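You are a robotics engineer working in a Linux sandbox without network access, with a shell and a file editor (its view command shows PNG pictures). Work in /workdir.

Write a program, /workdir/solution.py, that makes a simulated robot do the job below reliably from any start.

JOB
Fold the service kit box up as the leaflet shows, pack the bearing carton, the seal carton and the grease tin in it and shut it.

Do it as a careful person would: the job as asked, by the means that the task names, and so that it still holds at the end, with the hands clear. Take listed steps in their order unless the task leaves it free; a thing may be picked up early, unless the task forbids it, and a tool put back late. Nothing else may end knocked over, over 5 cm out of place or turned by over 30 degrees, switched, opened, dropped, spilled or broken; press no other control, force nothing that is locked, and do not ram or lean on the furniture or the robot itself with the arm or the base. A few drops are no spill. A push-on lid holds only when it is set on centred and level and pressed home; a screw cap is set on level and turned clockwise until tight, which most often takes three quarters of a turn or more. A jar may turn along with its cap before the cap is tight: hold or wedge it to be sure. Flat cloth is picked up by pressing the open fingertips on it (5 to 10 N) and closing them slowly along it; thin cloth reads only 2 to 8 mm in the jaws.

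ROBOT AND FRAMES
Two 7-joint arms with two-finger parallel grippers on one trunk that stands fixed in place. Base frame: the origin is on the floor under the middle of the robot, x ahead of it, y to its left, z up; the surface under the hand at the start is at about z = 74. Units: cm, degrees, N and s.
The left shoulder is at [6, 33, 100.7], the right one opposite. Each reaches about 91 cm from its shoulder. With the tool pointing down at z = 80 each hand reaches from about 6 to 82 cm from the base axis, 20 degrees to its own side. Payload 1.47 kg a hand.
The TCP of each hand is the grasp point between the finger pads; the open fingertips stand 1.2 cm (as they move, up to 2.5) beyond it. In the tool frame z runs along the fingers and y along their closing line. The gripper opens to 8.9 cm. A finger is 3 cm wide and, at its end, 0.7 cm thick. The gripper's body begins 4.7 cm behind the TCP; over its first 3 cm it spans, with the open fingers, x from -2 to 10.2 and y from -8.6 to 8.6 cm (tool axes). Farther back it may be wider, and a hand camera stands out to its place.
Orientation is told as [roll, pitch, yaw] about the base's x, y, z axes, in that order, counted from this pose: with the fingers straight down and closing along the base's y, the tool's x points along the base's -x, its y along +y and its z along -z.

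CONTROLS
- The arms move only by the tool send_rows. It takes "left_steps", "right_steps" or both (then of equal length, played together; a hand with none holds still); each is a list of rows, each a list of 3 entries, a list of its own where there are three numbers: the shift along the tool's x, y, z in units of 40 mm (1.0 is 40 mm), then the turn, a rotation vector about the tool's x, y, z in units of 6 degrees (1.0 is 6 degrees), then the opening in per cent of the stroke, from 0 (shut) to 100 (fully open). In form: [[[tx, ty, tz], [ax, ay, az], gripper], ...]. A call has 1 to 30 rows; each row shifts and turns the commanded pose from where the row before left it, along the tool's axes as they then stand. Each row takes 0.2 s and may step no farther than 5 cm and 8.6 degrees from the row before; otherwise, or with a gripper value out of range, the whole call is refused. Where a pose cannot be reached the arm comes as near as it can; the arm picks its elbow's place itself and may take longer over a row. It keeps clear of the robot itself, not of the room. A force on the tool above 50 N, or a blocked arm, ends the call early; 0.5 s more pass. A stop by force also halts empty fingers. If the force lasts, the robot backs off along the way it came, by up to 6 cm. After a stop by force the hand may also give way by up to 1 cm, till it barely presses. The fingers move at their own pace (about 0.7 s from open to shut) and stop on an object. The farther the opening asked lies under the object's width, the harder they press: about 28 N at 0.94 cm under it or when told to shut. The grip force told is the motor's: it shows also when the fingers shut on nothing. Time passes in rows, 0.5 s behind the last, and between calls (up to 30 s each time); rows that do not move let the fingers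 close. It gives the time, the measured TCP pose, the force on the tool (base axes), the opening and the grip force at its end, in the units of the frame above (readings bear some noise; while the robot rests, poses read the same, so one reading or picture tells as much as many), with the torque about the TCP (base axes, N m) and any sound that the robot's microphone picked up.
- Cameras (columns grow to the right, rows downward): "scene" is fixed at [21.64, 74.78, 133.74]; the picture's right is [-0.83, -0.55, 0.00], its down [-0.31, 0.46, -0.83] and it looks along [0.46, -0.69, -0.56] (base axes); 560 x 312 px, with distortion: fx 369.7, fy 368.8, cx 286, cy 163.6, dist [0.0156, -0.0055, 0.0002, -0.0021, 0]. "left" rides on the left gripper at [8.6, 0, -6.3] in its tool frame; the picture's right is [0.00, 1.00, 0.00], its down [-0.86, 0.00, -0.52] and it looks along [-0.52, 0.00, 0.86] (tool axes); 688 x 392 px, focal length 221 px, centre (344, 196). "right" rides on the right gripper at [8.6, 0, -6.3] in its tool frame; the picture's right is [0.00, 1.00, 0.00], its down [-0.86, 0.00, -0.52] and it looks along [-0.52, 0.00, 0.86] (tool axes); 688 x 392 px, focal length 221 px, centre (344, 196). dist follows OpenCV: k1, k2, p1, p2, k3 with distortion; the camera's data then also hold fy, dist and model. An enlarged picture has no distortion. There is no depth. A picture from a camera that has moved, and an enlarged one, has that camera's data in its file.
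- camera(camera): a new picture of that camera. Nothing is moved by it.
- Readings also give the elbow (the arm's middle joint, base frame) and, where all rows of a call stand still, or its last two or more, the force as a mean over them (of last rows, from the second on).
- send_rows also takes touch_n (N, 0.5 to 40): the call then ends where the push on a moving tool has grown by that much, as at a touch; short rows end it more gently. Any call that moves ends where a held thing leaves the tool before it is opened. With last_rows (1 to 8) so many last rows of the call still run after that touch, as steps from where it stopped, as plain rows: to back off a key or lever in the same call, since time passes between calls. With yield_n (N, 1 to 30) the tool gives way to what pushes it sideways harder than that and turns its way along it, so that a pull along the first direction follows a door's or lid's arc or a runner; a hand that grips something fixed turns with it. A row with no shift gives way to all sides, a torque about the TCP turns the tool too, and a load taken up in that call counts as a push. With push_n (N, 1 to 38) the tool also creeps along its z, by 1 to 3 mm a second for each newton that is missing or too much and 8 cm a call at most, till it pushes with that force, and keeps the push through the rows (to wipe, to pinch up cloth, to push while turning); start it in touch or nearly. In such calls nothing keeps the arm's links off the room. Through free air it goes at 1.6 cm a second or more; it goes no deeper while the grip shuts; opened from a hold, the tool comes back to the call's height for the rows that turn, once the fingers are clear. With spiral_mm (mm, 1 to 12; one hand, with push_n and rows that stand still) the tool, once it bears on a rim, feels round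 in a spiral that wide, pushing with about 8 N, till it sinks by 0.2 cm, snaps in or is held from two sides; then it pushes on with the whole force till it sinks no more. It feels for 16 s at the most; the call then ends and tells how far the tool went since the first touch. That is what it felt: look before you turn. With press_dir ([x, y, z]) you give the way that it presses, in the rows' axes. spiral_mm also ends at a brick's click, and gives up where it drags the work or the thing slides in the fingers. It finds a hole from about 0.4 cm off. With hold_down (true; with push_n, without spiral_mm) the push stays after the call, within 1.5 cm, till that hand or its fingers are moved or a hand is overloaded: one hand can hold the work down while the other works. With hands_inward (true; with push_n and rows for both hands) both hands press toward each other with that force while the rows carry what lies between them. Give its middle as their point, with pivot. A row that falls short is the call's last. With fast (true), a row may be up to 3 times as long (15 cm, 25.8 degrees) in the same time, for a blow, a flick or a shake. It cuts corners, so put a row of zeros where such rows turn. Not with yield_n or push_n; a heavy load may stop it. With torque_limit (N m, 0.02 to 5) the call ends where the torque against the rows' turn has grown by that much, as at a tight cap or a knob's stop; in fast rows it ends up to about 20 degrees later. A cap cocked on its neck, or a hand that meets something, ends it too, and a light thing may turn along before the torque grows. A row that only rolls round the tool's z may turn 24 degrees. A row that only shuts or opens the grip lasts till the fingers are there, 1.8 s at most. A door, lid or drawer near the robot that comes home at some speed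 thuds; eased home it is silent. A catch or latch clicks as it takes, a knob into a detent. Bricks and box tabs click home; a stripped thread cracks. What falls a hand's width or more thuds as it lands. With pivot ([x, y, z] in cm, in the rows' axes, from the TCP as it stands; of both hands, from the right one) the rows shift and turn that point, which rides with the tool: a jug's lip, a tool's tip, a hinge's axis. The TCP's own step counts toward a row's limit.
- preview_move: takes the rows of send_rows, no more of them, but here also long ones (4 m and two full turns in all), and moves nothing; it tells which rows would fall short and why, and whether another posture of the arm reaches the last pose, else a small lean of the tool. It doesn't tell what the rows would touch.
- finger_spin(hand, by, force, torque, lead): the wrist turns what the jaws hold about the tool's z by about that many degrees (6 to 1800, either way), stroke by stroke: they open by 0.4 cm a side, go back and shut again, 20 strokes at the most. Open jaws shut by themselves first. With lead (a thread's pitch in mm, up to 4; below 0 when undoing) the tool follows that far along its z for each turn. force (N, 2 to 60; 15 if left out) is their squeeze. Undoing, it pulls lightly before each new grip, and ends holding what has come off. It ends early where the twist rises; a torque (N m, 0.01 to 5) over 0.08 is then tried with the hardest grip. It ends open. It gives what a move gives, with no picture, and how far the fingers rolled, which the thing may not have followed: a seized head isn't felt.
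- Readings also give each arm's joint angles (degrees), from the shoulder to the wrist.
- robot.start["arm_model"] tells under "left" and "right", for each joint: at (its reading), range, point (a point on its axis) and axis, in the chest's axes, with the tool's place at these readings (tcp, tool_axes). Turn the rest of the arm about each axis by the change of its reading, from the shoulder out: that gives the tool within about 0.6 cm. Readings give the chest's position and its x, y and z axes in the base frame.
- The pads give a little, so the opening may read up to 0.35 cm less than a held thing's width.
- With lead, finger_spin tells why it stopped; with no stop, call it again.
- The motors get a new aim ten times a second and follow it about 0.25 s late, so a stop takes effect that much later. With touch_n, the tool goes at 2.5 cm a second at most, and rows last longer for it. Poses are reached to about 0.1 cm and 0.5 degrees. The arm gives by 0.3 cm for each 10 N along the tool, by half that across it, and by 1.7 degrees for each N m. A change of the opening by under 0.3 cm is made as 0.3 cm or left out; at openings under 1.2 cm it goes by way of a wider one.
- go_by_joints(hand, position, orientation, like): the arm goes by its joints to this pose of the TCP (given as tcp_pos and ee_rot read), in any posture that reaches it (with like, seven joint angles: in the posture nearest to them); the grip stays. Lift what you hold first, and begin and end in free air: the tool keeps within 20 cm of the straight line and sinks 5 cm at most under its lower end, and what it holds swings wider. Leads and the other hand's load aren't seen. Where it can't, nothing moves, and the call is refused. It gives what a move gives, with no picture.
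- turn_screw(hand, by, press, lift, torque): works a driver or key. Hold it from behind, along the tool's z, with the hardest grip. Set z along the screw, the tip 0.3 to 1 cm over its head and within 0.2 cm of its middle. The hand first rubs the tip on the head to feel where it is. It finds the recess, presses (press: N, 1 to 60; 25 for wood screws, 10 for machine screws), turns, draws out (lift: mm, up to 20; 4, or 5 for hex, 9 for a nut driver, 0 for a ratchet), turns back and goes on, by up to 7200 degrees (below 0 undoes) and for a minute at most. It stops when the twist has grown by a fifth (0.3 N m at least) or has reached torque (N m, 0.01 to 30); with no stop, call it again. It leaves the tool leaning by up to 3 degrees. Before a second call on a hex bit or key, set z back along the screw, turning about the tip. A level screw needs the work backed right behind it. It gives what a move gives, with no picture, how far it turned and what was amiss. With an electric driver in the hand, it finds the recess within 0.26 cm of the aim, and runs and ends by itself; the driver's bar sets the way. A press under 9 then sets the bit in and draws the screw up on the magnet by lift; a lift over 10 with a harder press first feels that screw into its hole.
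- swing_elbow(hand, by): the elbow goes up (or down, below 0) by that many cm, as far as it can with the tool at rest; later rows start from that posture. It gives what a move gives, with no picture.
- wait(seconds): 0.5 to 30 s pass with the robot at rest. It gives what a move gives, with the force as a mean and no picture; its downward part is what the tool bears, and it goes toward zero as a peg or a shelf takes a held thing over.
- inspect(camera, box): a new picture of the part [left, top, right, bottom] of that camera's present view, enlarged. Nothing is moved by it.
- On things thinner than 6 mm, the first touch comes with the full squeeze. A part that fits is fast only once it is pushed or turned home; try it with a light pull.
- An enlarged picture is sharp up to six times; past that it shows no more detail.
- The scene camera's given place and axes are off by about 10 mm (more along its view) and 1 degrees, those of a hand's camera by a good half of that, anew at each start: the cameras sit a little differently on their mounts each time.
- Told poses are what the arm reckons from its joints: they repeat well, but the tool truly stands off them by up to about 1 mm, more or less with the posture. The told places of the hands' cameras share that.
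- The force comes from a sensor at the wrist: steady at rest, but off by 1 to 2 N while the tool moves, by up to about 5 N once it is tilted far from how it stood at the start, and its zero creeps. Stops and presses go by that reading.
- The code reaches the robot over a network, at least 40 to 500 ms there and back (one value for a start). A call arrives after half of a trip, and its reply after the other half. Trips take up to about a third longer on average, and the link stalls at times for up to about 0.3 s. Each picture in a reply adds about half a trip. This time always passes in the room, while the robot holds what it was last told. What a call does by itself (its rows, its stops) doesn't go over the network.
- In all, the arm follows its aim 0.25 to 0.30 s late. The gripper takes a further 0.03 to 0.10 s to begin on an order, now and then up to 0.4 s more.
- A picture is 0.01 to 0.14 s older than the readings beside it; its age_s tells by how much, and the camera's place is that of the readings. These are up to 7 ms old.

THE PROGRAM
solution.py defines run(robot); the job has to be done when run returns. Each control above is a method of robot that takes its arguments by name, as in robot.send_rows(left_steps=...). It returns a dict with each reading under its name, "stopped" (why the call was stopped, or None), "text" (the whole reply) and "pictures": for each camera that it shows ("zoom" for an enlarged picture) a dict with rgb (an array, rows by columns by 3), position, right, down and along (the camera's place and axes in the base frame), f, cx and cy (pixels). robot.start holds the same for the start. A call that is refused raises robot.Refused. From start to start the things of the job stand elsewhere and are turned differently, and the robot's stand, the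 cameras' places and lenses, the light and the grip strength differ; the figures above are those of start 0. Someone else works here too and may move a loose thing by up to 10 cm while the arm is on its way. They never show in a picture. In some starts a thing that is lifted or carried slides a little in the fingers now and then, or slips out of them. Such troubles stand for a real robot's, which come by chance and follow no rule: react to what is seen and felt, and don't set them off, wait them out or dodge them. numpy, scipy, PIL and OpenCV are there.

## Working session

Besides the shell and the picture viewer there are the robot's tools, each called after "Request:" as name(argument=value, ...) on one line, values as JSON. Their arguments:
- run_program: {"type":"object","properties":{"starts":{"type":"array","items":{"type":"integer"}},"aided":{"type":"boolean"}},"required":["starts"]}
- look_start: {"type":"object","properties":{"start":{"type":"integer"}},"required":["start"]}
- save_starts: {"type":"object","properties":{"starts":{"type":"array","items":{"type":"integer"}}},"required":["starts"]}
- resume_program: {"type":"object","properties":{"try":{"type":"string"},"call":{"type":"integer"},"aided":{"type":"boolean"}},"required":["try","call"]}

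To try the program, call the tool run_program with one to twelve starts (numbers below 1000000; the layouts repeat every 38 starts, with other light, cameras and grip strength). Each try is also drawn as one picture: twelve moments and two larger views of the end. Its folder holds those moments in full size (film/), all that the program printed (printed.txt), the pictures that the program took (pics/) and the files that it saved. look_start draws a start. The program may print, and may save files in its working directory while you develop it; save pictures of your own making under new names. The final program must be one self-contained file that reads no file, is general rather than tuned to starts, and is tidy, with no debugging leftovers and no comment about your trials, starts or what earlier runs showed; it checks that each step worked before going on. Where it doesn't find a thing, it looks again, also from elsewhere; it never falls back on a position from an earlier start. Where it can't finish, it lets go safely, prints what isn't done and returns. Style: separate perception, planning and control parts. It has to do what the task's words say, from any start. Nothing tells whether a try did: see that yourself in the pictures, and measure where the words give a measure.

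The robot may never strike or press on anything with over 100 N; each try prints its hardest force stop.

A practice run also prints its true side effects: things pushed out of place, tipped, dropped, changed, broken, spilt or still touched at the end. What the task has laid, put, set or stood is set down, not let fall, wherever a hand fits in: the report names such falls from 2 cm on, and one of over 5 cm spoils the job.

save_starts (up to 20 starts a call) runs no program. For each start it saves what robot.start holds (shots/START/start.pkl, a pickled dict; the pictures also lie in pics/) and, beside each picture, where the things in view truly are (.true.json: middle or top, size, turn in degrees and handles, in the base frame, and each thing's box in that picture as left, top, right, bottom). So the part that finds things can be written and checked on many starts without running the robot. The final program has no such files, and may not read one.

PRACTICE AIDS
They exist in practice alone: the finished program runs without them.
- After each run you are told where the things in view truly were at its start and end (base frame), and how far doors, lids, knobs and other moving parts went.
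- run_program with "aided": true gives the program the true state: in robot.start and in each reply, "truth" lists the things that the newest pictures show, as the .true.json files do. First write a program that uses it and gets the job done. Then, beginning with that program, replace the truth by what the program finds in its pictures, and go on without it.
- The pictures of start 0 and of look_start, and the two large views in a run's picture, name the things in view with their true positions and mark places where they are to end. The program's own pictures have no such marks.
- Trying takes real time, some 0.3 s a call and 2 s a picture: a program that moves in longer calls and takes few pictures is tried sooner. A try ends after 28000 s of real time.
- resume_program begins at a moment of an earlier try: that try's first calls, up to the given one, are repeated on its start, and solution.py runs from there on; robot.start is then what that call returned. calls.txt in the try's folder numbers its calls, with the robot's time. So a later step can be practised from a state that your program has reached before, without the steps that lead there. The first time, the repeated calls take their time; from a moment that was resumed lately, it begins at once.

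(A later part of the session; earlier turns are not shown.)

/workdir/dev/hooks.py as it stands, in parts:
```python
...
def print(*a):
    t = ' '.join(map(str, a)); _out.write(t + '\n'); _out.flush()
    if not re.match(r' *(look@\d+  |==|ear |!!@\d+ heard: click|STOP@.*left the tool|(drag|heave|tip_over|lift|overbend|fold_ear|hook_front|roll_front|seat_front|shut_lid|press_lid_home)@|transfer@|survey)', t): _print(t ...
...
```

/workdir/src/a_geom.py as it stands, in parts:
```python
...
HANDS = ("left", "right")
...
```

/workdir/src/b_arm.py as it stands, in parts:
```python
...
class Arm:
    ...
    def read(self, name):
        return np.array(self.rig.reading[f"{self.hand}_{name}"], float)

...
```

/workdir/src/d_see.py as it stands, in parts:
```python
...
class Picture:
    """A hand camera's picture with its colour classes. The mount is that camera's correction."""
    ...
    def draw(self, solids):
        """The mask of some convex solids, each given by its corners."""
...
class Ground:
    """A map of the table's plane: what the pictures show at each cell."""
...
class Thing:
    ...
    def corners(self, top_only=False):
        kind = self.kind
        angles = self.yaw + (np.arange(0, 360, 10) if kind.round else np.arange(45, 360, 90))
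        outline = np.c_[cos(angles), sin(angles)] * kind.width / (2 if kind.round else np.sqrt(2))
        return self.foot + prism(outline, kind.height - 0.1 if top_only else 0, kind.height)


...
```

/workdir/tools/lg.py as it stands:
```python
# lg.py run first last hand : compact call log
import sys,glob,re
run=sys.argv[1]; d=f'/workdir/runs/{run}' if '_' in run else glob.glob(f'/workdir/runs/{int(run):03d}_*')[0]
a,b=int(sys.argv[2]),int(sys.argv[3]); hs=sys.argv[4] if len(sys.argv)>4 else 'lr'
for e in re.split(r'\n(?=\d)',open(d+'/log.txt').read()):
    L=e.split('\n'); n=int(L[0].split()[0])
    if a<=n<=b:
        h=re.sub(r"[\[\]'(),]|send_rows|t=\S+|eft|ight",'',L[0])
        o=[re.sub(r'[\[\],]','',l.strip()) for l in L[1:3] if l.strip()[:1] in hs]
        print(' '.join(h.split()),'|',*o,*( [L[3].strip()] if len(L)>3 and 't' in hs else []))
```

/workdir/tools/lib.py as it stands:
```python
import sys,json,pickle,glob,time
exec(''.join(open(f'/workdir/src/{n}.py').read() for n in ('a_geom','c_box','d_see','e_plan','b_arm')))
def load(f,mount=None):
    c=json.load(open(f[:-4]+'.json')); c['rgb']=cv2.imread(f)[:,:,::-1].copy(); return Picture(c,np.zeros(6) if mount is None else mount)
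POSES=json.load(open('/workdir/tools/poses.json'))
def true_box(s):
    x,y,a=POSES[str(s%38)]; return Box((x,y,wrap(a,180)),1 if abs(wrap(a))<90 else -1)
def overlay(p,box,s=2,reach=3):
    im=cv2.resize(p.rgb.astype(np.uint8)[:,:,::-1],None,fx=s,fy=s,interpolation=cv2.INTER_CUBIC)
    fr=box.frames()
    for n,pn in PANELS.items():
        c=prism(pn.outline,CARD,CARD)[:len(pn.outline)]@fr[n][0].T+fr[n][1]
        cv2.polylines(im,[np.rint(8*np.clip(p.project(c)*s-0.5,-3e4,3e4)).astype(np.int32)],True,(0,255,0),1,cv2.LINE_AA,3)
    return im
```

```bash
cd /workdir && head -40 runs/067_start22/dev.txt | cut -c1-220; python3 tools/lg.py 067_start22 1 60 lr | cut -c1-200
```

```text
== find the blank @0 t=0.0
survey [50.1 -3.1 25.3] 1 [-0.04  0.03 -0.21] edge 0.0 goal [14.8 -5.5  0. ] [ 0.16  0.31 -0.89 -0.42 -0.62  0.28] [ 0.19  0.17  0.29 -0.11  0.21  0.33] ('b', array([-0.1, -0. ])) ('s', array([0.2, 0.1])) ('g', array([0.
== fold the sides up @14 t=25.7
transfer@33 b  |  
   !!@48 left hand out of reach, approached as far as the arm can: row 7 (row 7: the arm would meet the robot's body; short by 4.3 cm and 0
   !!@50 left hand out of reach, approached as far as the arm can: row 2 (row 2: the arm would meet the robot's body; short by 0.5 cm and 0
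   !!@51 left hand out of reach, approached as far as the arm can: row 1 (row 1: the arm would meet the robot's body; short by 3.0 cm and 0
  look@53 BAD (48, 101) [-25.26  -3.03 -28.28]
   !!@54 left hand out of reach, approached as far as the arm can: row 1 (row 1: the arm would meet the robot's body; short by 2.8 cm and 0
drag@59  |  [40.1 -2.4 28.2]
  look@65 BAD (104, 67) [-0.01  0.06  0.1 ]
   !!@80 left hand out of reach, approached as far as the arm can: row 5 (row 5: the arm would meet the robot's body; short by 1.8 cm and 0
   !!@82 left hand out of reach, approached as far as the arm can: row 1 (row 1: the arm would meet the robot's body; short by 0.5 cm and 0
   !!@83 left hand out of reach, approached as far as the arm can: row 1 (row 1: the arm would meet the robot's body; short by 3.0 cm and 0
  look@85 BAD (10, 115) [-25.04  -3.   -28.14]
   !!@86 left hand out of reach, approached as far as the arm can: row 1 (row 1: the arm would meet the robot's body; short by 2.5 cm and 0
drag@91  |  [39.9 -2.4 27.9]
  look@97 BAD (90, 77) [-0.01  0.07  0.05]
   !!@112 left hand out of reach, approached as far as the arm can: row 5 (row 5: the arm would meet the robot's body; short by 2.9 cm and 0
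   !!@114 left hand out of reach, approached as far as the arm can: row 3 (row 3: the arm would meet the robot's body; short by 3.0 cm and 0
   !!@115 left hand out of reach, approached as far as the arm can: row 1 (row 1: the arm would meet the robot's body; short by 3.0 cm and 0
  look@117 BAD (38, 102) [-24.9   -2.99 -27.87]
   !!@118 left hand out of reach, approached as far as the arm can: row 1 (row 1: the arm would meet the robot's body; short by 2.8 cm and 0
drag@123  |  [39.7 -2.5 27.6]
  look@129 BAD (103, 67) [-0.01  0.07 -0.1 ]
   !!@144 left hand out of reach, approached as far as the arm can: row 5 (row 5: the arm would meet the robot's body; short by 0.6 cm and 0
   !!@146 left hand out of reach, approached as far as the arm can: row 1 (row 1: the arm would meet the robot's body; short by 0.5 cm and 0
   !!@147 left hand out of reach, approached as far as the arm can: row 1 (row 1: the arm would meet the robot's body; short by 3.0 cm and 0
  look@149 BAD (18, 131) [-24.61  -2.97 -27.1 ]
   !!@150 left hand out of reach, approached as far as the arm can: row 1 (row 1: the arm would meet the robot's body; short by 2.4 cm and 0
drag@155  |  [39.4 -2.5 26.9]
  look@161 BAD (91, 80) [-0.05  0.09 -0.04]
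   !!@176 left hand out of reach, approached as far as the arm can: row 19 (row 19: the arm would meet the robot's body; short by 1.8 cm and
   !!@176 right hand out of reach, approached as far as the arm can: row 19 (row 19: the arm would meet the robot's body; short by 1.4 cm an
   !!@176 heard: thud
  look@180 BAD (0, 3) [ 0.8 14.4 30. ]
  look@186 BAD (0, 14) [ 0.8 14.4 30. ]
  look@190 BAD (0, 33) [ 0.8 14.4 30. ]
making room: the box does not look as it should
  look@194 BAD (0, 8) [ 0.8 14.4 30. ]
1 go_by_joints r 0 | l p=47.49 13.41 98.84 r=0.1 -0.1 -0.1 F=0.0 -0.1 0.1 w=8.89 j=25 -3 0 117 0 66 -155 r p=50.92 -16.13 101.98 r=0.3 -0.1 -179.9 F=0.0 0.2 0.2 w=8.89 j=28 0 -8 108 0 72 21
2 go_by_joints l 0 | l p=36.01 18.08 101.99 r=-0.1 0.2 179.9 F=0.1 0.1 0.0 w=8.89 j=24 -28 2 135 1 73 26 r p=50.91 -16.11 101.99 r=0.3 -0.1 -179.8 F=-0.1 0.0 0.0 w=8.89 j=28 0 -8 108 0 72 21
5 go_by_joints r 0 | l p=36.03 18.07 101.99 r=-0.1 0.2 179.9 F=0.0 0.1 0.2 w=8.89 j=24 -28 2 135 1 73 26 r p=50.87 -16.13 91.99 r=0.0 0.0 89.8 F=0.0 0.0 0.4 w=8.89 j=28 5 -8 120 1 56 110
6 go_by_joints l 0 | l p=35.99 18.13 91.95 r=-0.2 -0.1 -90.1 F=-0.1 -0.2 -0.3 w=8.89 j=26 -23 0 148 0 56 116 r p=50.87 -16.13 92.0 r=0.0 0.0 90.0 F=-0.1 0.2 0.3 w=8.89 j=28 5 -8 120 1 56 110
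9 l 4 | l p=35.96 18.15 102.03 r=0.0 -0.1 -90.2 F=0.1 0.1 -0.2 w=8.89 j=25 -28 1 135 1 74 116 r p=50.87 -16.12 92.0 r=0.0 0.0 90.0 F=-0.1 0.0 0.4 w=8.89 j=28 5 -8 119 1 56 110
10 go_by_joints l 0 | l p=44.0 36.07 101.97 r=0.0 0.3 0.2 F=0.1 -0.1 -0.1 w=8.89 j=-18 -19 12 127 4 72 172 r p=50.86 -16.12 92.0 r=0.0 0.0 90.0 F=-0.2 -0.1 -0.1 w=8.89 j=28 5 -8 120 1 56 110
11 r 4 | l p=44.02 35.98 101.98 r=0.1 0.2 -0.1 F=0.0 0.0 0.0 w=8.89 j=-18 -19 12 127 4 72 172 r p=50.85 -16.15 102.0 r=-0.1 0.0 90.0 F=-0.1 0.1 -0.2 w=8.89 j=28 0 -8 108 0 72 111
12 go_by_joints r 0 | l p=44.01 35.97 101.98 r=0.1 0.2 -0.1 F=-0.1 -0.1 -0.1 w=8.89 j=-18 -19 12 127 4 72 172 r p=43.96 -36.06 101.98 r=0.1 -0.1 0.2 F=0.0 -0.2 -0.1 w=8.89 j=-18 -19 11 127 4 72 172
15 go_by_joints l 0 | l p=44.01 35.99 101.98 r=0.1 0.2 -0.1 F=0.0 -0.1 -0.2 w=8.89 j=-18 -19 12 127 4 72 172 r p=44.04 -36.03 101.97 r=0.1 -0.1 0.2 F=0.1 0.0 0.1 w=8.89 j=-18 -19 11 127 4 72 172
16 go_by_joints r 0 | l p=44.01 35.99 101.98 r=0.1 0.2 -0.1 F=-0.1 0.0 -0.1 w=8.89 j=-18 -19 12 127 4 72 172 r p=44.04 -36.03 101.97 r=0.1 -0.1 0.2 F=0.2 0.0 -0.1 w=8.89 j=-18 -19 11 127 4 72 172
19 go_by_joints l 0 | l p=45.99 15.96 102.04 r=0.0 -0.1 -90.2 F=-0.2 -0.2 0.5 w=8.89 j=21 -8 2 117 0 71 113 r p=44.02 -36.05 101.98 r=0.1 -0.1 0.1 F=-0.1 0.0 -0.1 w=8.89 j=-18 -19 11 127 4 72 172
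20 go_by_joints r 0 | l p=46.0 16.02 102.03 r=0.0 -0.1 -90.0 F=0.0 0.0 -0.1 w=8.89 j=21 -8 2 117 0 71 113 r p=46.02 -16.02 102.03 r=0.1 -0.2 90.1 F=0.1 0.2 -0.1 w=8.89 j=22 -8 1 117 0 71 113
23 go_by_joints l 0 | l p=50.15 25.78 93.98 r=-0.1 -0.2 -90.0 F=0.2 -0.2 0.0 w=8.89 j=15 -2 -5 124 0 58 99 r p=46.02 -16.02 101.99 r=0.1 -0.2 90.0 F=0.0 0.2 -0.1 w=8.89 j=22 -8 1 117 0 71 113
24 go_by_joints r 0 | l p=50.15 25.79 93.98 r=0.0 -0.2 -90.0 F=0.0 0.0 0.0 w=8.89 j=15 -2 -5 124 0 58 99 r p=56.36 -21.89 88.53 r=-0.1 0.0 -141.7 F=-0.1 0.1 0.0 w=8.89 j=13 14 -1 114 0 53 -26
26 r 4 | l p=50.15 25.79 93.98 r=0.0 -0.2 -90.0 F=0.0 -0.1 0.0 w=8.89 j=15 -2 -5 124 0 58 99 r p=56.57 -21.84 79.46 r=-0.1 -0.2 -140.3 F=0.3 -0.1 0.2 w=6.99 j=13 23 0 117 0 40 -27
27 r 8 touch_n 6.0 | l p=50.15 25.79 93.98 r=0.0 -0.2 -90.0 F=0.0 -0.1 -0.1 w=8.89 j=15 -2 -5 124 0 58 99 r p=56.6 -21.83 76.55 r=-0.1 -0.1 -140.3 F=0.1 0.2 -0.1 w=6.99 j=13 27 0 117 0 36 -27
28 r 5 | l p=50.15 25.79 93.98 r=0.0 -0.2 -90.0 F=0.0 0.1 -0.2 w=8.89 j=15 -2 -5 124 0 58 99 r p=56.63 -21.82 76.57 r=0.1 -0.1 -140.3 F=-0.7 -0.3 2.9 w=5.02 j=13 27 0 117 0 36 -27
29 r 13 | l p=50.15 25.79 93.98 r=0.0 -0.1 -90.0 F=-0.1 0.1 -0.1 w=8.89 j=15 -2 -5 124 0 58 99 r p=58.02 -25.98 77.81 r=0.1 -0.2 -141.8 F=0.2 0.1 -1.2 w=5.02 j=9 26 -1 116 1 38 -31
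30 r 8 touch_n 2.5 stopped in row 8 r hand: the force on the tool changed by as muc | l p=50.15 25.79 93.98 r=0.0 -0.2 -90.0 F=0.0 0.1 -0.3 w=8.89 j=15 -2 -5 124 0 58 99 r p=58.07 -25.98 76.58 r=0.1 -
31 r 4 | l p=50.15 25.79 93.98 r=0.0 -0.2 -90.0 F=0.0 0.2 0.0 w=8.89 j=15 -2 -5 124 0 58 99 r p=58.07 -25.98 76.58 r=0.1 -0.1 -141.8 F=0.0 0.0 -0.2 w=5.97 j=9 28 -1 116 1 37 -31
32 r 5 | l p=50.16 25.78 93.98 r=0.0 -0.1 -90.0 F=0.1 0.0 -0.1 w=8.89 j=15 -2 -5 124 0 58 99 r p=57.97 -26.02 88.55 r=0.1 -0.1 -141.8 F=0.0 0.0 -0.2 w=5.97 j=9 15 -1 112 0 53 -31
34 r 2 | l p=50.15 25.79 93.98 r=0.0 -0.2 -90.0 F=0.1 0.2 -0.1 w=8.89 j=15 -2 -5 124 0 58 99 r p=57.99 -26.0 88.54 r=0.1 -0.1 -141.8 F=0.1 -0.2 -0.4 w=8.85 j=9 15 -1 112 0 53 -31
35 go_by_joints r 0 | l p=50.15 25.78 93.98 r=0.0 -0.2 -90.0 F=0.0 -0.1 -0.1 w=8.89 j=15 -2 -5 124 0 58 99 r p=50.09 -24.02 93.99 r=0.0 0.1 90.0 F=0.1 -0.2 0.1 w=8.85 j=17 -2 -5 124 0 58 102
38 l 2 | l p=50.15 25.78 93.98 r=0.0 -0.1 -90.0 F=0.1 0.1 0.0 w=0.0 j=15 -2 -5 124 0 58 99 r p=50.11 -24.02 93.98 r=0.0 0.1 90.1 F=0.1 0.1 0.0 w=8.85 j=17 -2 -5 124 0 58 102
39 go_by_joints l 0 | l p=37.73 12.19 86.03 r=-7.6 -13.8 -62.7 F=0.2 -0.1 -0.2 w=0.0 j=23 -11 5 150 26 36 124 r p=50.1 -24.02 93.98 r=0.0 0.1 90.1 F=0.0 -0.3 0.0 w=8.85 j=17 -2 -6 124 0 58 102
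40 r 2 | l p=37.72 12.19 86.02 r=-7.7 -13.9 -62.7 F=0.2 0.0 -0.3 w=0.0 j=23 -11 5 150 26 37 124 r p=50.11 -24.02 93.99 r=0.0 0.1 90.1 F=-0.1 0.0 0.0 w=0.0 j=17 -2 -5 124 0 58 102
41 go_by_joints r 0 | l p=37.73 12.21 86.01 r=-7.7 -13.9 -62.7 F=0.0 0.2 -0.3 w=0.0 j=23 -11 5 150 26 36 124 r p=46.5 -7.17 85.97 r=0.0 -13.7 115.4 F=0.1 0.3 0.8 w=0.0 j=8 11 20 124 14 46 82
44 r 4 | l p=37.74 12.19 86.01 r=-7.7 -13.9 -62.7 F=0.1 0.1 0.0 w=0.0 j=23 -11 5 150 26 36 124 r p=46.6 -7.24 77.68 r=0.2 -14.0 114.9 F=0.1 -0.3 0.9 w=0.0 j=10 21 19 126 13 34 81
45 r 6 touch_n 3.0 stopped in row 5 r hand: the force on the tool changed by as muc | l p=37.74 12.18 86.01 r=-7.7 -13.9 -62.7 F=0.1 0.1 0.0 w=0.0 j=23 -11 5 150 26 36 124 r p=46.65 -7.19 77.01 r=0.2 
46 l 4 | l p=37.98 12.19 77.66 r=-7.5 -13.8 -63.3 F=0.2 -0.1 0.0 w=0.0 j=25 4 6 151 39 22 111 r p=46.66 -7.18 77.02 r=0.2 -14.0 114.9 F=0.2 -0.1 0.5 w=0.0 j=10 22 18 126 13 33 81
47 l 6 touch_n 3.0 stopped in row 5 l hand: the force on the tool changed by as much | l p=37.94 12.23 77.01 r=-7.5 -13.8 -63.3 F=0.1 0.5 1.2 w=0.0 j=25 6 6 151 40 20 109 r p=46.66 -7.19 77.02 r=0.2 -
48 l 22 r 22 | l p=20.5 12.26 76.55 r=-7.6 -13.5 -63.2 F=0.1 0.1 0.0 w=0.0 j=42 -16 22 176 69 14 114 r p=24.99 -7.24 76.55 r=0.8 -14.2 114.5 F=0.1 0.0 0.9 w=0.0 j=18 -2 35 161 45 21 76
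49 r 6 | l p=20.49 12.26 76.55 r=-7.6 -13.5 -63.2 F=0.1 0.1 0.0 w=0.0 j=42 -16 22 176 69 14 114 r p=25.02 -7.28 89.6 r=0.7 -14.2 114.6 F=0.3 0.4 0.7 w=0.0 j=16 -31 29 156 36 54 86
50 l 6 | l p=20.49 12.3 76.85 r=-7.6 -13.5 -63.2 F=-0.1 0.0 -0.2 w=0.0 j=42 -17 22 176 66 15 116 r p=25.03 -7.26 89.58 r=0.8 -14.2 114.6 F=0.0 0.3 0.7 w=0.0 j=16 -31 29 156 36 54 86
51 l 4 | l p=20.5 12.29 76.85 r=-7.6 -13.5 -63.2 F=-0.1 0.0 -0.1 w=0.0 j=42 -17 22 176 66 15 115 r p=25.03 -7.27 89.58 r=0.8 -14.2 114.6 F=0.4 0.0 0.7 w=0.0 j=16 -31 29 156 36 54 86
54 l 4 | l p=20.5 12.29 76.85 r=-7.6 -13.5 -63.2 F=0.0 0.0 -0.4 w=8.89 j=42 -17 22 176 66 15 115 r p=25.03 -7.26 89.58 r=0.8 -14.2 114.6 F=0.5 0.3 0.8 w=0.0 j=16 -31 29 156 36 54 86
55 go_by_joints l 0 | l p=37.99 26.52 94.01 r=0.1 0.1 -89.8 F=0.2 0.0 -0.2 w=8.89 j=10 -27 2 147 1 60 101 r p=25.03 -7.24 89.58 r=0.8 -14.2 114.6 F=-0.1 0.1 0.7 w=0.0 j=16 -31 29 156 36 54 86
56 r 2 | l p=37.99 26.5 94.0 r=0.1 0.1 -89.8 F=0.2 0.0 -0.2 w=8.89 j=10 -27 2 147 1 60 101 r p=25.03 -7.25 89.58 r=0.8 -14.2 114.6 F=0.4 0.1 0.5 w=8.89 j=16 -31 29 156 36 54 86
57 go_by_joints r 0 | l p=38.0 26.48 94.01 r=0.1 0.1 -89.9 F=0.1 0.0 -0.3 w=8.89 j=10 -27 2 147 1 60 101 r p=38.05 -25.48 94.0 r=0.1 -0.1 89.9 F=0.2 -0.1 0.0 w=8.89 j=12 -26 1 146 1 60 103
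60 l 2 | l p=37.99 26.51 94.0 r=0.0 0.1 -89.8 F=0.1 0.1 -0.1 w=0.0 j=10 -27 2 147 1 60 101 r p=38.06 -25.47 94.01 r=0.1 0.0 90.0 F=0.2 0.0 -0.1 w=8.89 j=12 -26 1 146 1 60 102
```

View /workdir/runs/067_start22/film.png

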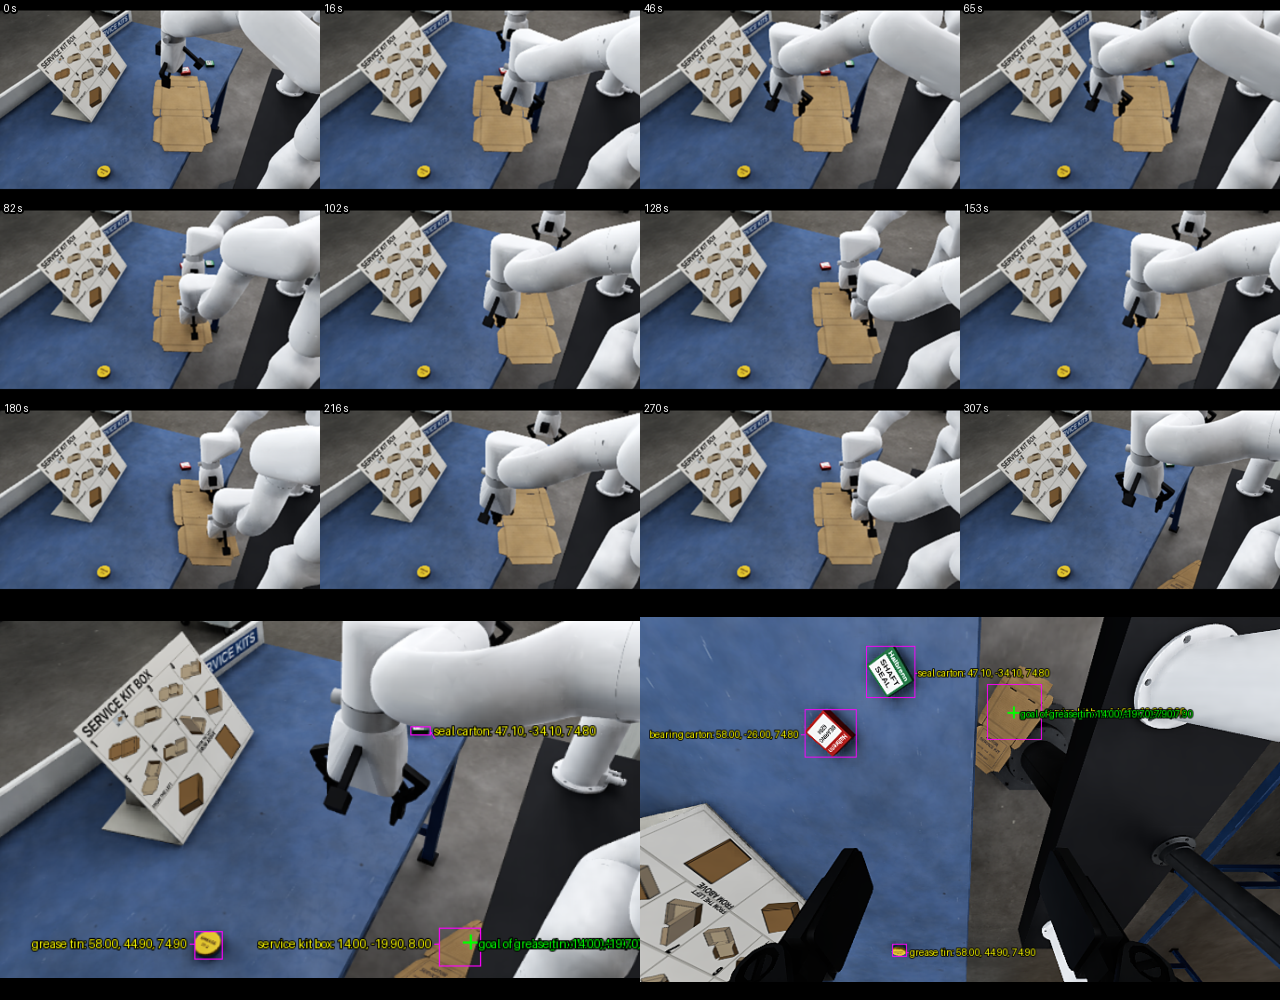

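```bash
cd /workdir && ls runs/067_start22/pics | head -30; cat tools/ov.py; cat /tmp/t27.py
```

```text
000_left.json
000_left.png
000_right.json
000_right.png
000_scene.json
000_scene.png
004_left.json
004_left.png
005_right.json
005_right.png
010_left.json
010_left.png
011_right.json
011_right.png
017_left.json
017_left.png
018_right.json
018_right.png
022_left.json
022_left.png
023_right.json
023_right.png
027_left.json
027_left.png
028_right.json
028_right.png
032_right.json
032_right.png
042_right.json
042_right.png
# ov.py run look... : overlay of the stored estimate (or truth with t) on that look's pictures
exec(open('/workdir/tools/lib.py').read())
def rundir(run):
    if '_' in str(run): return f'/workdir/runs/{run}'
    return glob.glob(f'/workdir/runs/{int(run):03d}_*')[0]
def getlook(run,n):
    d=rundir(run); f=f'{d}/look{int(n):04d}.pkl'
    L=pickle.load(open(f,'rb')); place,ls,angles,mounts,things,tp,ta,scans,k=L[:9]
    fs=sorted((x for x in glob.glob(d+'/pics/*.png') if 'scene' not in x and '000_' not in x.split('/')[-1][:4]),key=lambda x:int(x.split('/')[-1].split('_')[0]))
    if len(L)>9: m=L[9]
    else: m=sum(1 for l in open(d+'/calls.txt') if l.split()[-1]=='camera' and int(l.split()[0])<=int(n))
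    fs=fs[:m][-k:]
    P=[load(x,mounts['left' if 'left' in x else 'right']) for x in fs]
    return Box(place,ls,angles),(None if tp is None else Box(tp,ls,{a:(0 if np.isnan(b) else b) for a,b in ta.items()})),P,scans
if __name__=='__main__':
    rows=[]
    for a in sys.argv[2:]:
        b,t,P,_=getlook(sys.argv[1],a.rstrip('t')); ims=[overlay(p,t if a.endswith('t') else b,1) for p in P]
        rows.append(np.hstack(ims+[ims[0]*0]*(2-len(ims))))
    cv2.imwrite('/workdir/v/m.png',np.vstack(rows))
exec(open('/workdir/tools/ov.py').read().split("if __name__")[0])
rows=[]
for a in sys.argv[1:]:
    run,n=a.split(':'); b,t,P,sc=getlook(run,n); row=[]
    for p in P: p.ignore_floor(25)
    doubts = {name: 4.0 for name, angle in b.angles.items() if angle and "ear" not in name}
    b,g,bad=fit_box(b,P,doubts,reaches=(16,10,6,3,2)); print(a,g,bad,{k:(round(v),round(t.angles[k])) for k,v in b.angles.items() if abs(v-t.angles[k])>4})
    for p in P:
        o=Outline(b,p,2); names,pts,pix,nor=o.expected(b); im=p.rgb.astype(np.uint8)[:,:,::-1].copy()
        for q in pix: cv2.circle(im,tuple(q.astype(int)),1,(0,0,255),-1)
        m=np.abs(o.misses(b.frames()))<1.2; fr=b.frames()
        for nme,q,ok in zip(o.names,o.points,m): cv2.circle(im,tuple(p.project(q@fr[nme][0].T+fr[nme][1]).astype(int)),1,(0,255,0) if ok else (0,255,255),-1)
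        row.append(im)
    rows.append(np.hstack(row+[row[0]*0]*(2-len(row))))
cv2.imwrite('/workdir/v/m.png',np.vstack(rows))
```

```bash
cd /workdir && cat tools/lib.py; cat > /tmp/t30.py <<'E'
exec(open('/workdir/tools/lib.py').read())
d='/workdir/runs/'+sys.argv[1]
fs=sorted((x for x in glob.glob(d+'/pics/*.png') if 'scene' not in x),key=lambda x:int(x.split('/')[-1].split('_')[0]))[:8]
P=[load(x,np.zeros(6)) for x in fs]
ims=[]
for p in P:
    im=p.rgb.astype(np.uint8)[:,:,::-1].copy(); im[p.table]=im[p.table]//2+np.array([0,100,0],np.uint8); ims.append(cv2.resize(im,None,fx=.7,fy=.7))
g=Ground(P); print(g.edge, g.table[:,30:-30].mean(1)[:110].round(2))
cv2.imwrite('/workdir/v/m.png',np.vstack([np.hstack(ims[i:i+2]) for i in range(0,8,2)]))
E
python3 /tmp/t30.py 067_start22
```

```text
import sys,json,pickle,glob,time
exec(''.join(open(f'/workdir/src/{n}.py').read() for n in ('a_geom','c_box','d_see','e_plan','b_arm')))
def load(f,mount=None):
    c=json.load(open(f[:-4]+'.json')); c['rgb']=cv2.imread(f)[:,:,::-1].copy(); return Picture(c,np.zeros(6) if mount is None else mount)
POSES=json.load(open('/workdir/tools/poses.json'))
def true_box(s):
    x,y,a=POSES[str(s%38)]; return Box((x,y,wrap(a,180)),1 if abs(wrap(a))<90 else -1)
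def overlay(p,box,s=2,reach=3):
    im=cv2.resize(p.rgb.astype(np.uint8)[:,:,::-1],None,fx=s,fy=s,interpolation=cv2.INTER_CUBIC)
    fr=box.frames()
    for n,pn in PANELS.items():
        c=prism(pn.outline,CARD,CARD)[:len(pn.outline)]@fr[n][0].T+fr[n][1]
        cv2.polylines(im,[np.rint(8*np.clip(p.project(c)*s-0.5,-3e4,3e4)).astype(np.int32)],True,(0,255,0),1,cv2.LINE_AA,3)
    return im
0.0 [0.41 0.44 0.48 0.48 0.49 0.49 0.52 0.55 0.54 0.55 0.52 0.55 0.56 0.57
 0.61 0.58 0.6  0.66 0.64 0.69 0.71 0.73 0.76 0.77 0.86 0.88 0.9  0.93
 0.94 0.97 0.92 0.82 0.78 0.4  0.16 0.13 0.12 0.11 0.11 0.16 0.21 0.22
 0.22 0.23 0.21 0.21 0.21 0.17 0.17 0.17 0.15 0.12 0.11 0.2  0.21 0.17
 0.18 0.14 0.1  0.12 0.1  0.09 0.04 0.01 0.   0.01 0.02 0.02 0.03 0.81
 2.01 3.76 4.   3.91 3.83 3.75 3.65 3.58 3.49 3.41 3.31 3.23 3.14 3.07
 2.97 2.91 2.82 2.77 2.77 2.74 2.68 2.65 2.64 2.65 2.67 2.69 2.63 2.6
 2.58 2.59 2.69 2.84 2.88 2.72 2.8  2.89 2.98 2.99 3.12 3.16]
```

View /workdir/v/m.png

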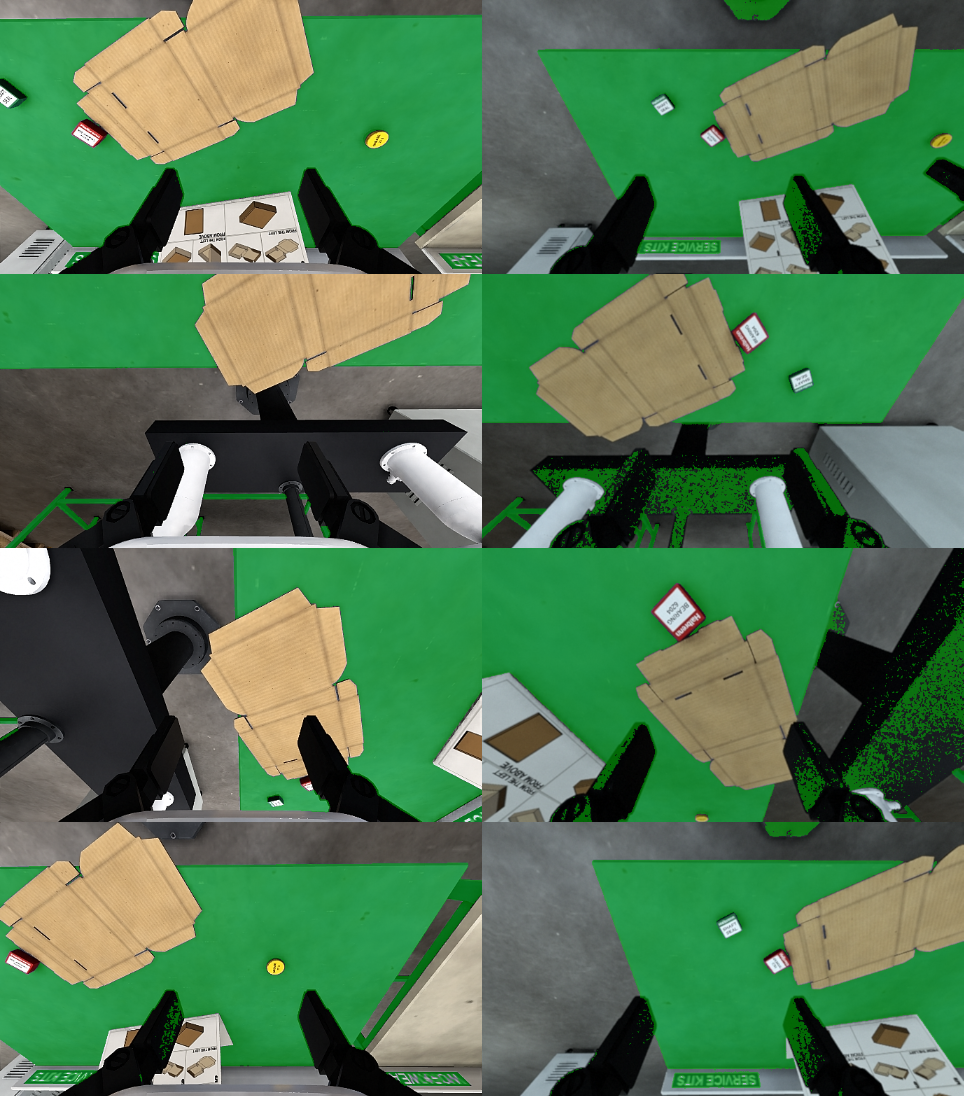

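```bash
cd /workdir && ls shots | tr '\n' ' '; cat > /tmp/t31.py <<'E'
exec(open('/workdir/tools/lib.py').read())
R=[]
for s in sorted(map(int,[x.split('/')[-1] for x in glob.glob('/workdir/shots/*')])):
    st=pickle.load(open(f'/workdir/shots/{s}/start.pkl','rb')); b=true_box(s)
    for h in HANDS:
        p=Picture(st['pictures'][h],np.zeros(6))
        m=cv2.erode(p.draw(b.corners().values()),np.ones((9,9)))>0
        r,g,bl=cv2.split(p.rgb)
        t=(bl>1.35*r+10)&(bl>1.1*g)
        c=np.median(p.rgb[m&(r>bl)],0) if (m&(r>bl)).sum()>100 else np.full(3,np.nan); tt=np.median(p.rgb[t],0)
        w=np.median(p.rgb[386:391,300:390].reshape(-1,3),0)
        R.append([s,h=='right',*tt,*c,*w])
R=np.array(R); np.set_printoptions(linewidth=200,precision=2,suppress=True)
def q(n,x): print(n,np.nanpercentile(x,[0,5,25,50,75,95,100]))
q('table b',R[:,4]);q('table b/r',R[:,4]/R[:,2]);q('table b/g',R[:,4]/R[:,3]);q('table b-r',R[:,4]-R[:,2])
q('card r',R[:,5]);q('card b/r',R[:,7]/R[:,5]);q('card g/r',R[:,6]/R[:,5]);q('card b/g',R[:,7]/R[:,6])
q('white r',R[:,8]);q('white b/r',R[:,10]/R[:,8]);q('white g/r',R[:,9]/R[:,8])
ok=~np.isnan(R[:,5]);print(np.corrcoef(np.log([R[ok,4]/R[ok,2],R[ok,7]/R[ok,5],R[ok,10]/R[ok,8]])))
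print(R[R[:,0]==22])
E
python3 /tmp/t31.py
```

```text
0 1 10 11 12 13 14 15 16 17 18 19 2 20 21 22 23 24 25 26 27 28 29 3 30 31 32 33 34 35 36 37 4 5 6 7 8 9 table b [101.   105.75 116.5  130.   143.25 152.75 169.  ]
table b/r [1.48 1.53 1.63 1.7  1.83 1.98 2.23]
table b/g [1.21 1.25 1.29 1.33 1.37 1.43 1.49]
table b-r [37.  42.  47.  54.5 60.  69.  78. ]
card r [130.   146.5  161.75 177.   191.75 213.25 227.  ]
card b/r [0.46 0.47 0.5  0.53 0.57 0.6  0.66]
card g/r [0.75 0.76 0.79 0.81 0.84 0.88 0.91]
card b/g [0.59 0.61 0.64 0.65 0.68 0.7  0.74]
white r [ 53.    66.38 110.75 144.   168.75 201.5  224.  ]
white b/r [0.45 0.59 0.8  0.87 0.95 1.01 1.09]
white g/r [0.68 0.8  0.92 0.96 0.99 1.03 1.09]
[[1.   0.77 0.55]
 [0.77 1.   0.49]
 [0.55 0.49 1.  ]]
[[ 22.   0.  82. 109. 156. 216. 179. 126. 157. 154. 156.]
 [ 22.   1.  56.  84. 125. 147. 134.  97.  53.  58.  58.]]
```

```bash
cd /workdir && cat >> /tmp/t31.py <<'E'
T=np.log(R[ok,2:5]); C=np.log(R[ok,5:8]); T0=T-np.median(T,0); 
Tc=T0-T0.mean(1,keepdims=True)
print('table med',np.exp(np.median(T,0)))
for e in (0,0.5,0.6,0.7,0.8,1):
    c=np.exp(C-e*Tc); t=np.exp(T-e*Tc); print(e); q('  card b/r',c[:,2]/c[:,0]); q('  card g/r',c[:,1]/c[:,0]); q('  table b/r',t[:,2]/t[:,0])
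im=cv2.imread('/workdir/runs/067_start22/pics/005_right.png')[:,:,::-1]; print(np.median(im[290:320,200:350].reshape(-1,3),0))
E
python3 /tmp/t31.py | tail -27
```

```text
 [ 22.   1.  56.  84. 125. 147. 134.  97.  53.  58.  58.]]
table med [ 73.5  96.  130. ]
0
  card b/r [0.46 0.47 0.5  0.53 0.57 0.6  0.66]
  card g/r [0.75 0.76 0.79 0.81 0.84 0.88 0.91]
  table b/r [1.48 1.53 1.63 1.7  1.83 1.98 2.23]
0.5
  card b/r [0.48 0.49 0.52 0.54 0.57 0.59 0.61]
  card g/r [0.78 0.78 0.8  0.82 0.84 0.86 0.88]
  table b/r [1.62 1.65 1.7  1.73 1.8  1.87 1.99]
0.6
  card b/r [0.48 0.5  0.52 0.54 0.57 0.59 0.6 ]
  card g/r [0.78 0.79 0.8  0.82 0.84 0.86 0.88]
  table b/r [1.65 1.67 1.71 1.74 1.79 1.85 1.94]
0.7
  card b/r [0.49 0.5  0.53 0.54 0.57 0.59 0.61]
  card g/r [0.77 0.79 0.81 0.82 0.84 0.87 0.88]
  table b/r [1.68 1.69 1.73 1.75 1.79 1.83 1.9 ]
0.8
  card b/r [0.49 0.5  0.52 0.55 0.57 0.59 0.61]
  card g/r [0.76 0.79 0.81 0.82 0.84 0.87 0.88]
  table b/r [1.71 1.72 1.74 1.75 1.78 1.81 1.85]
1
  card b/r [0.48 0.5  0.53 0.55 0.57 0.61 0.62]
  card g/r [0.75 0.78 0.81 0.82 0.84 0.88 0.89]
  table b/r [1.77 1.77 1.77 1.77 1.77 1.77 1.77]
[20. 24. 28.]
```

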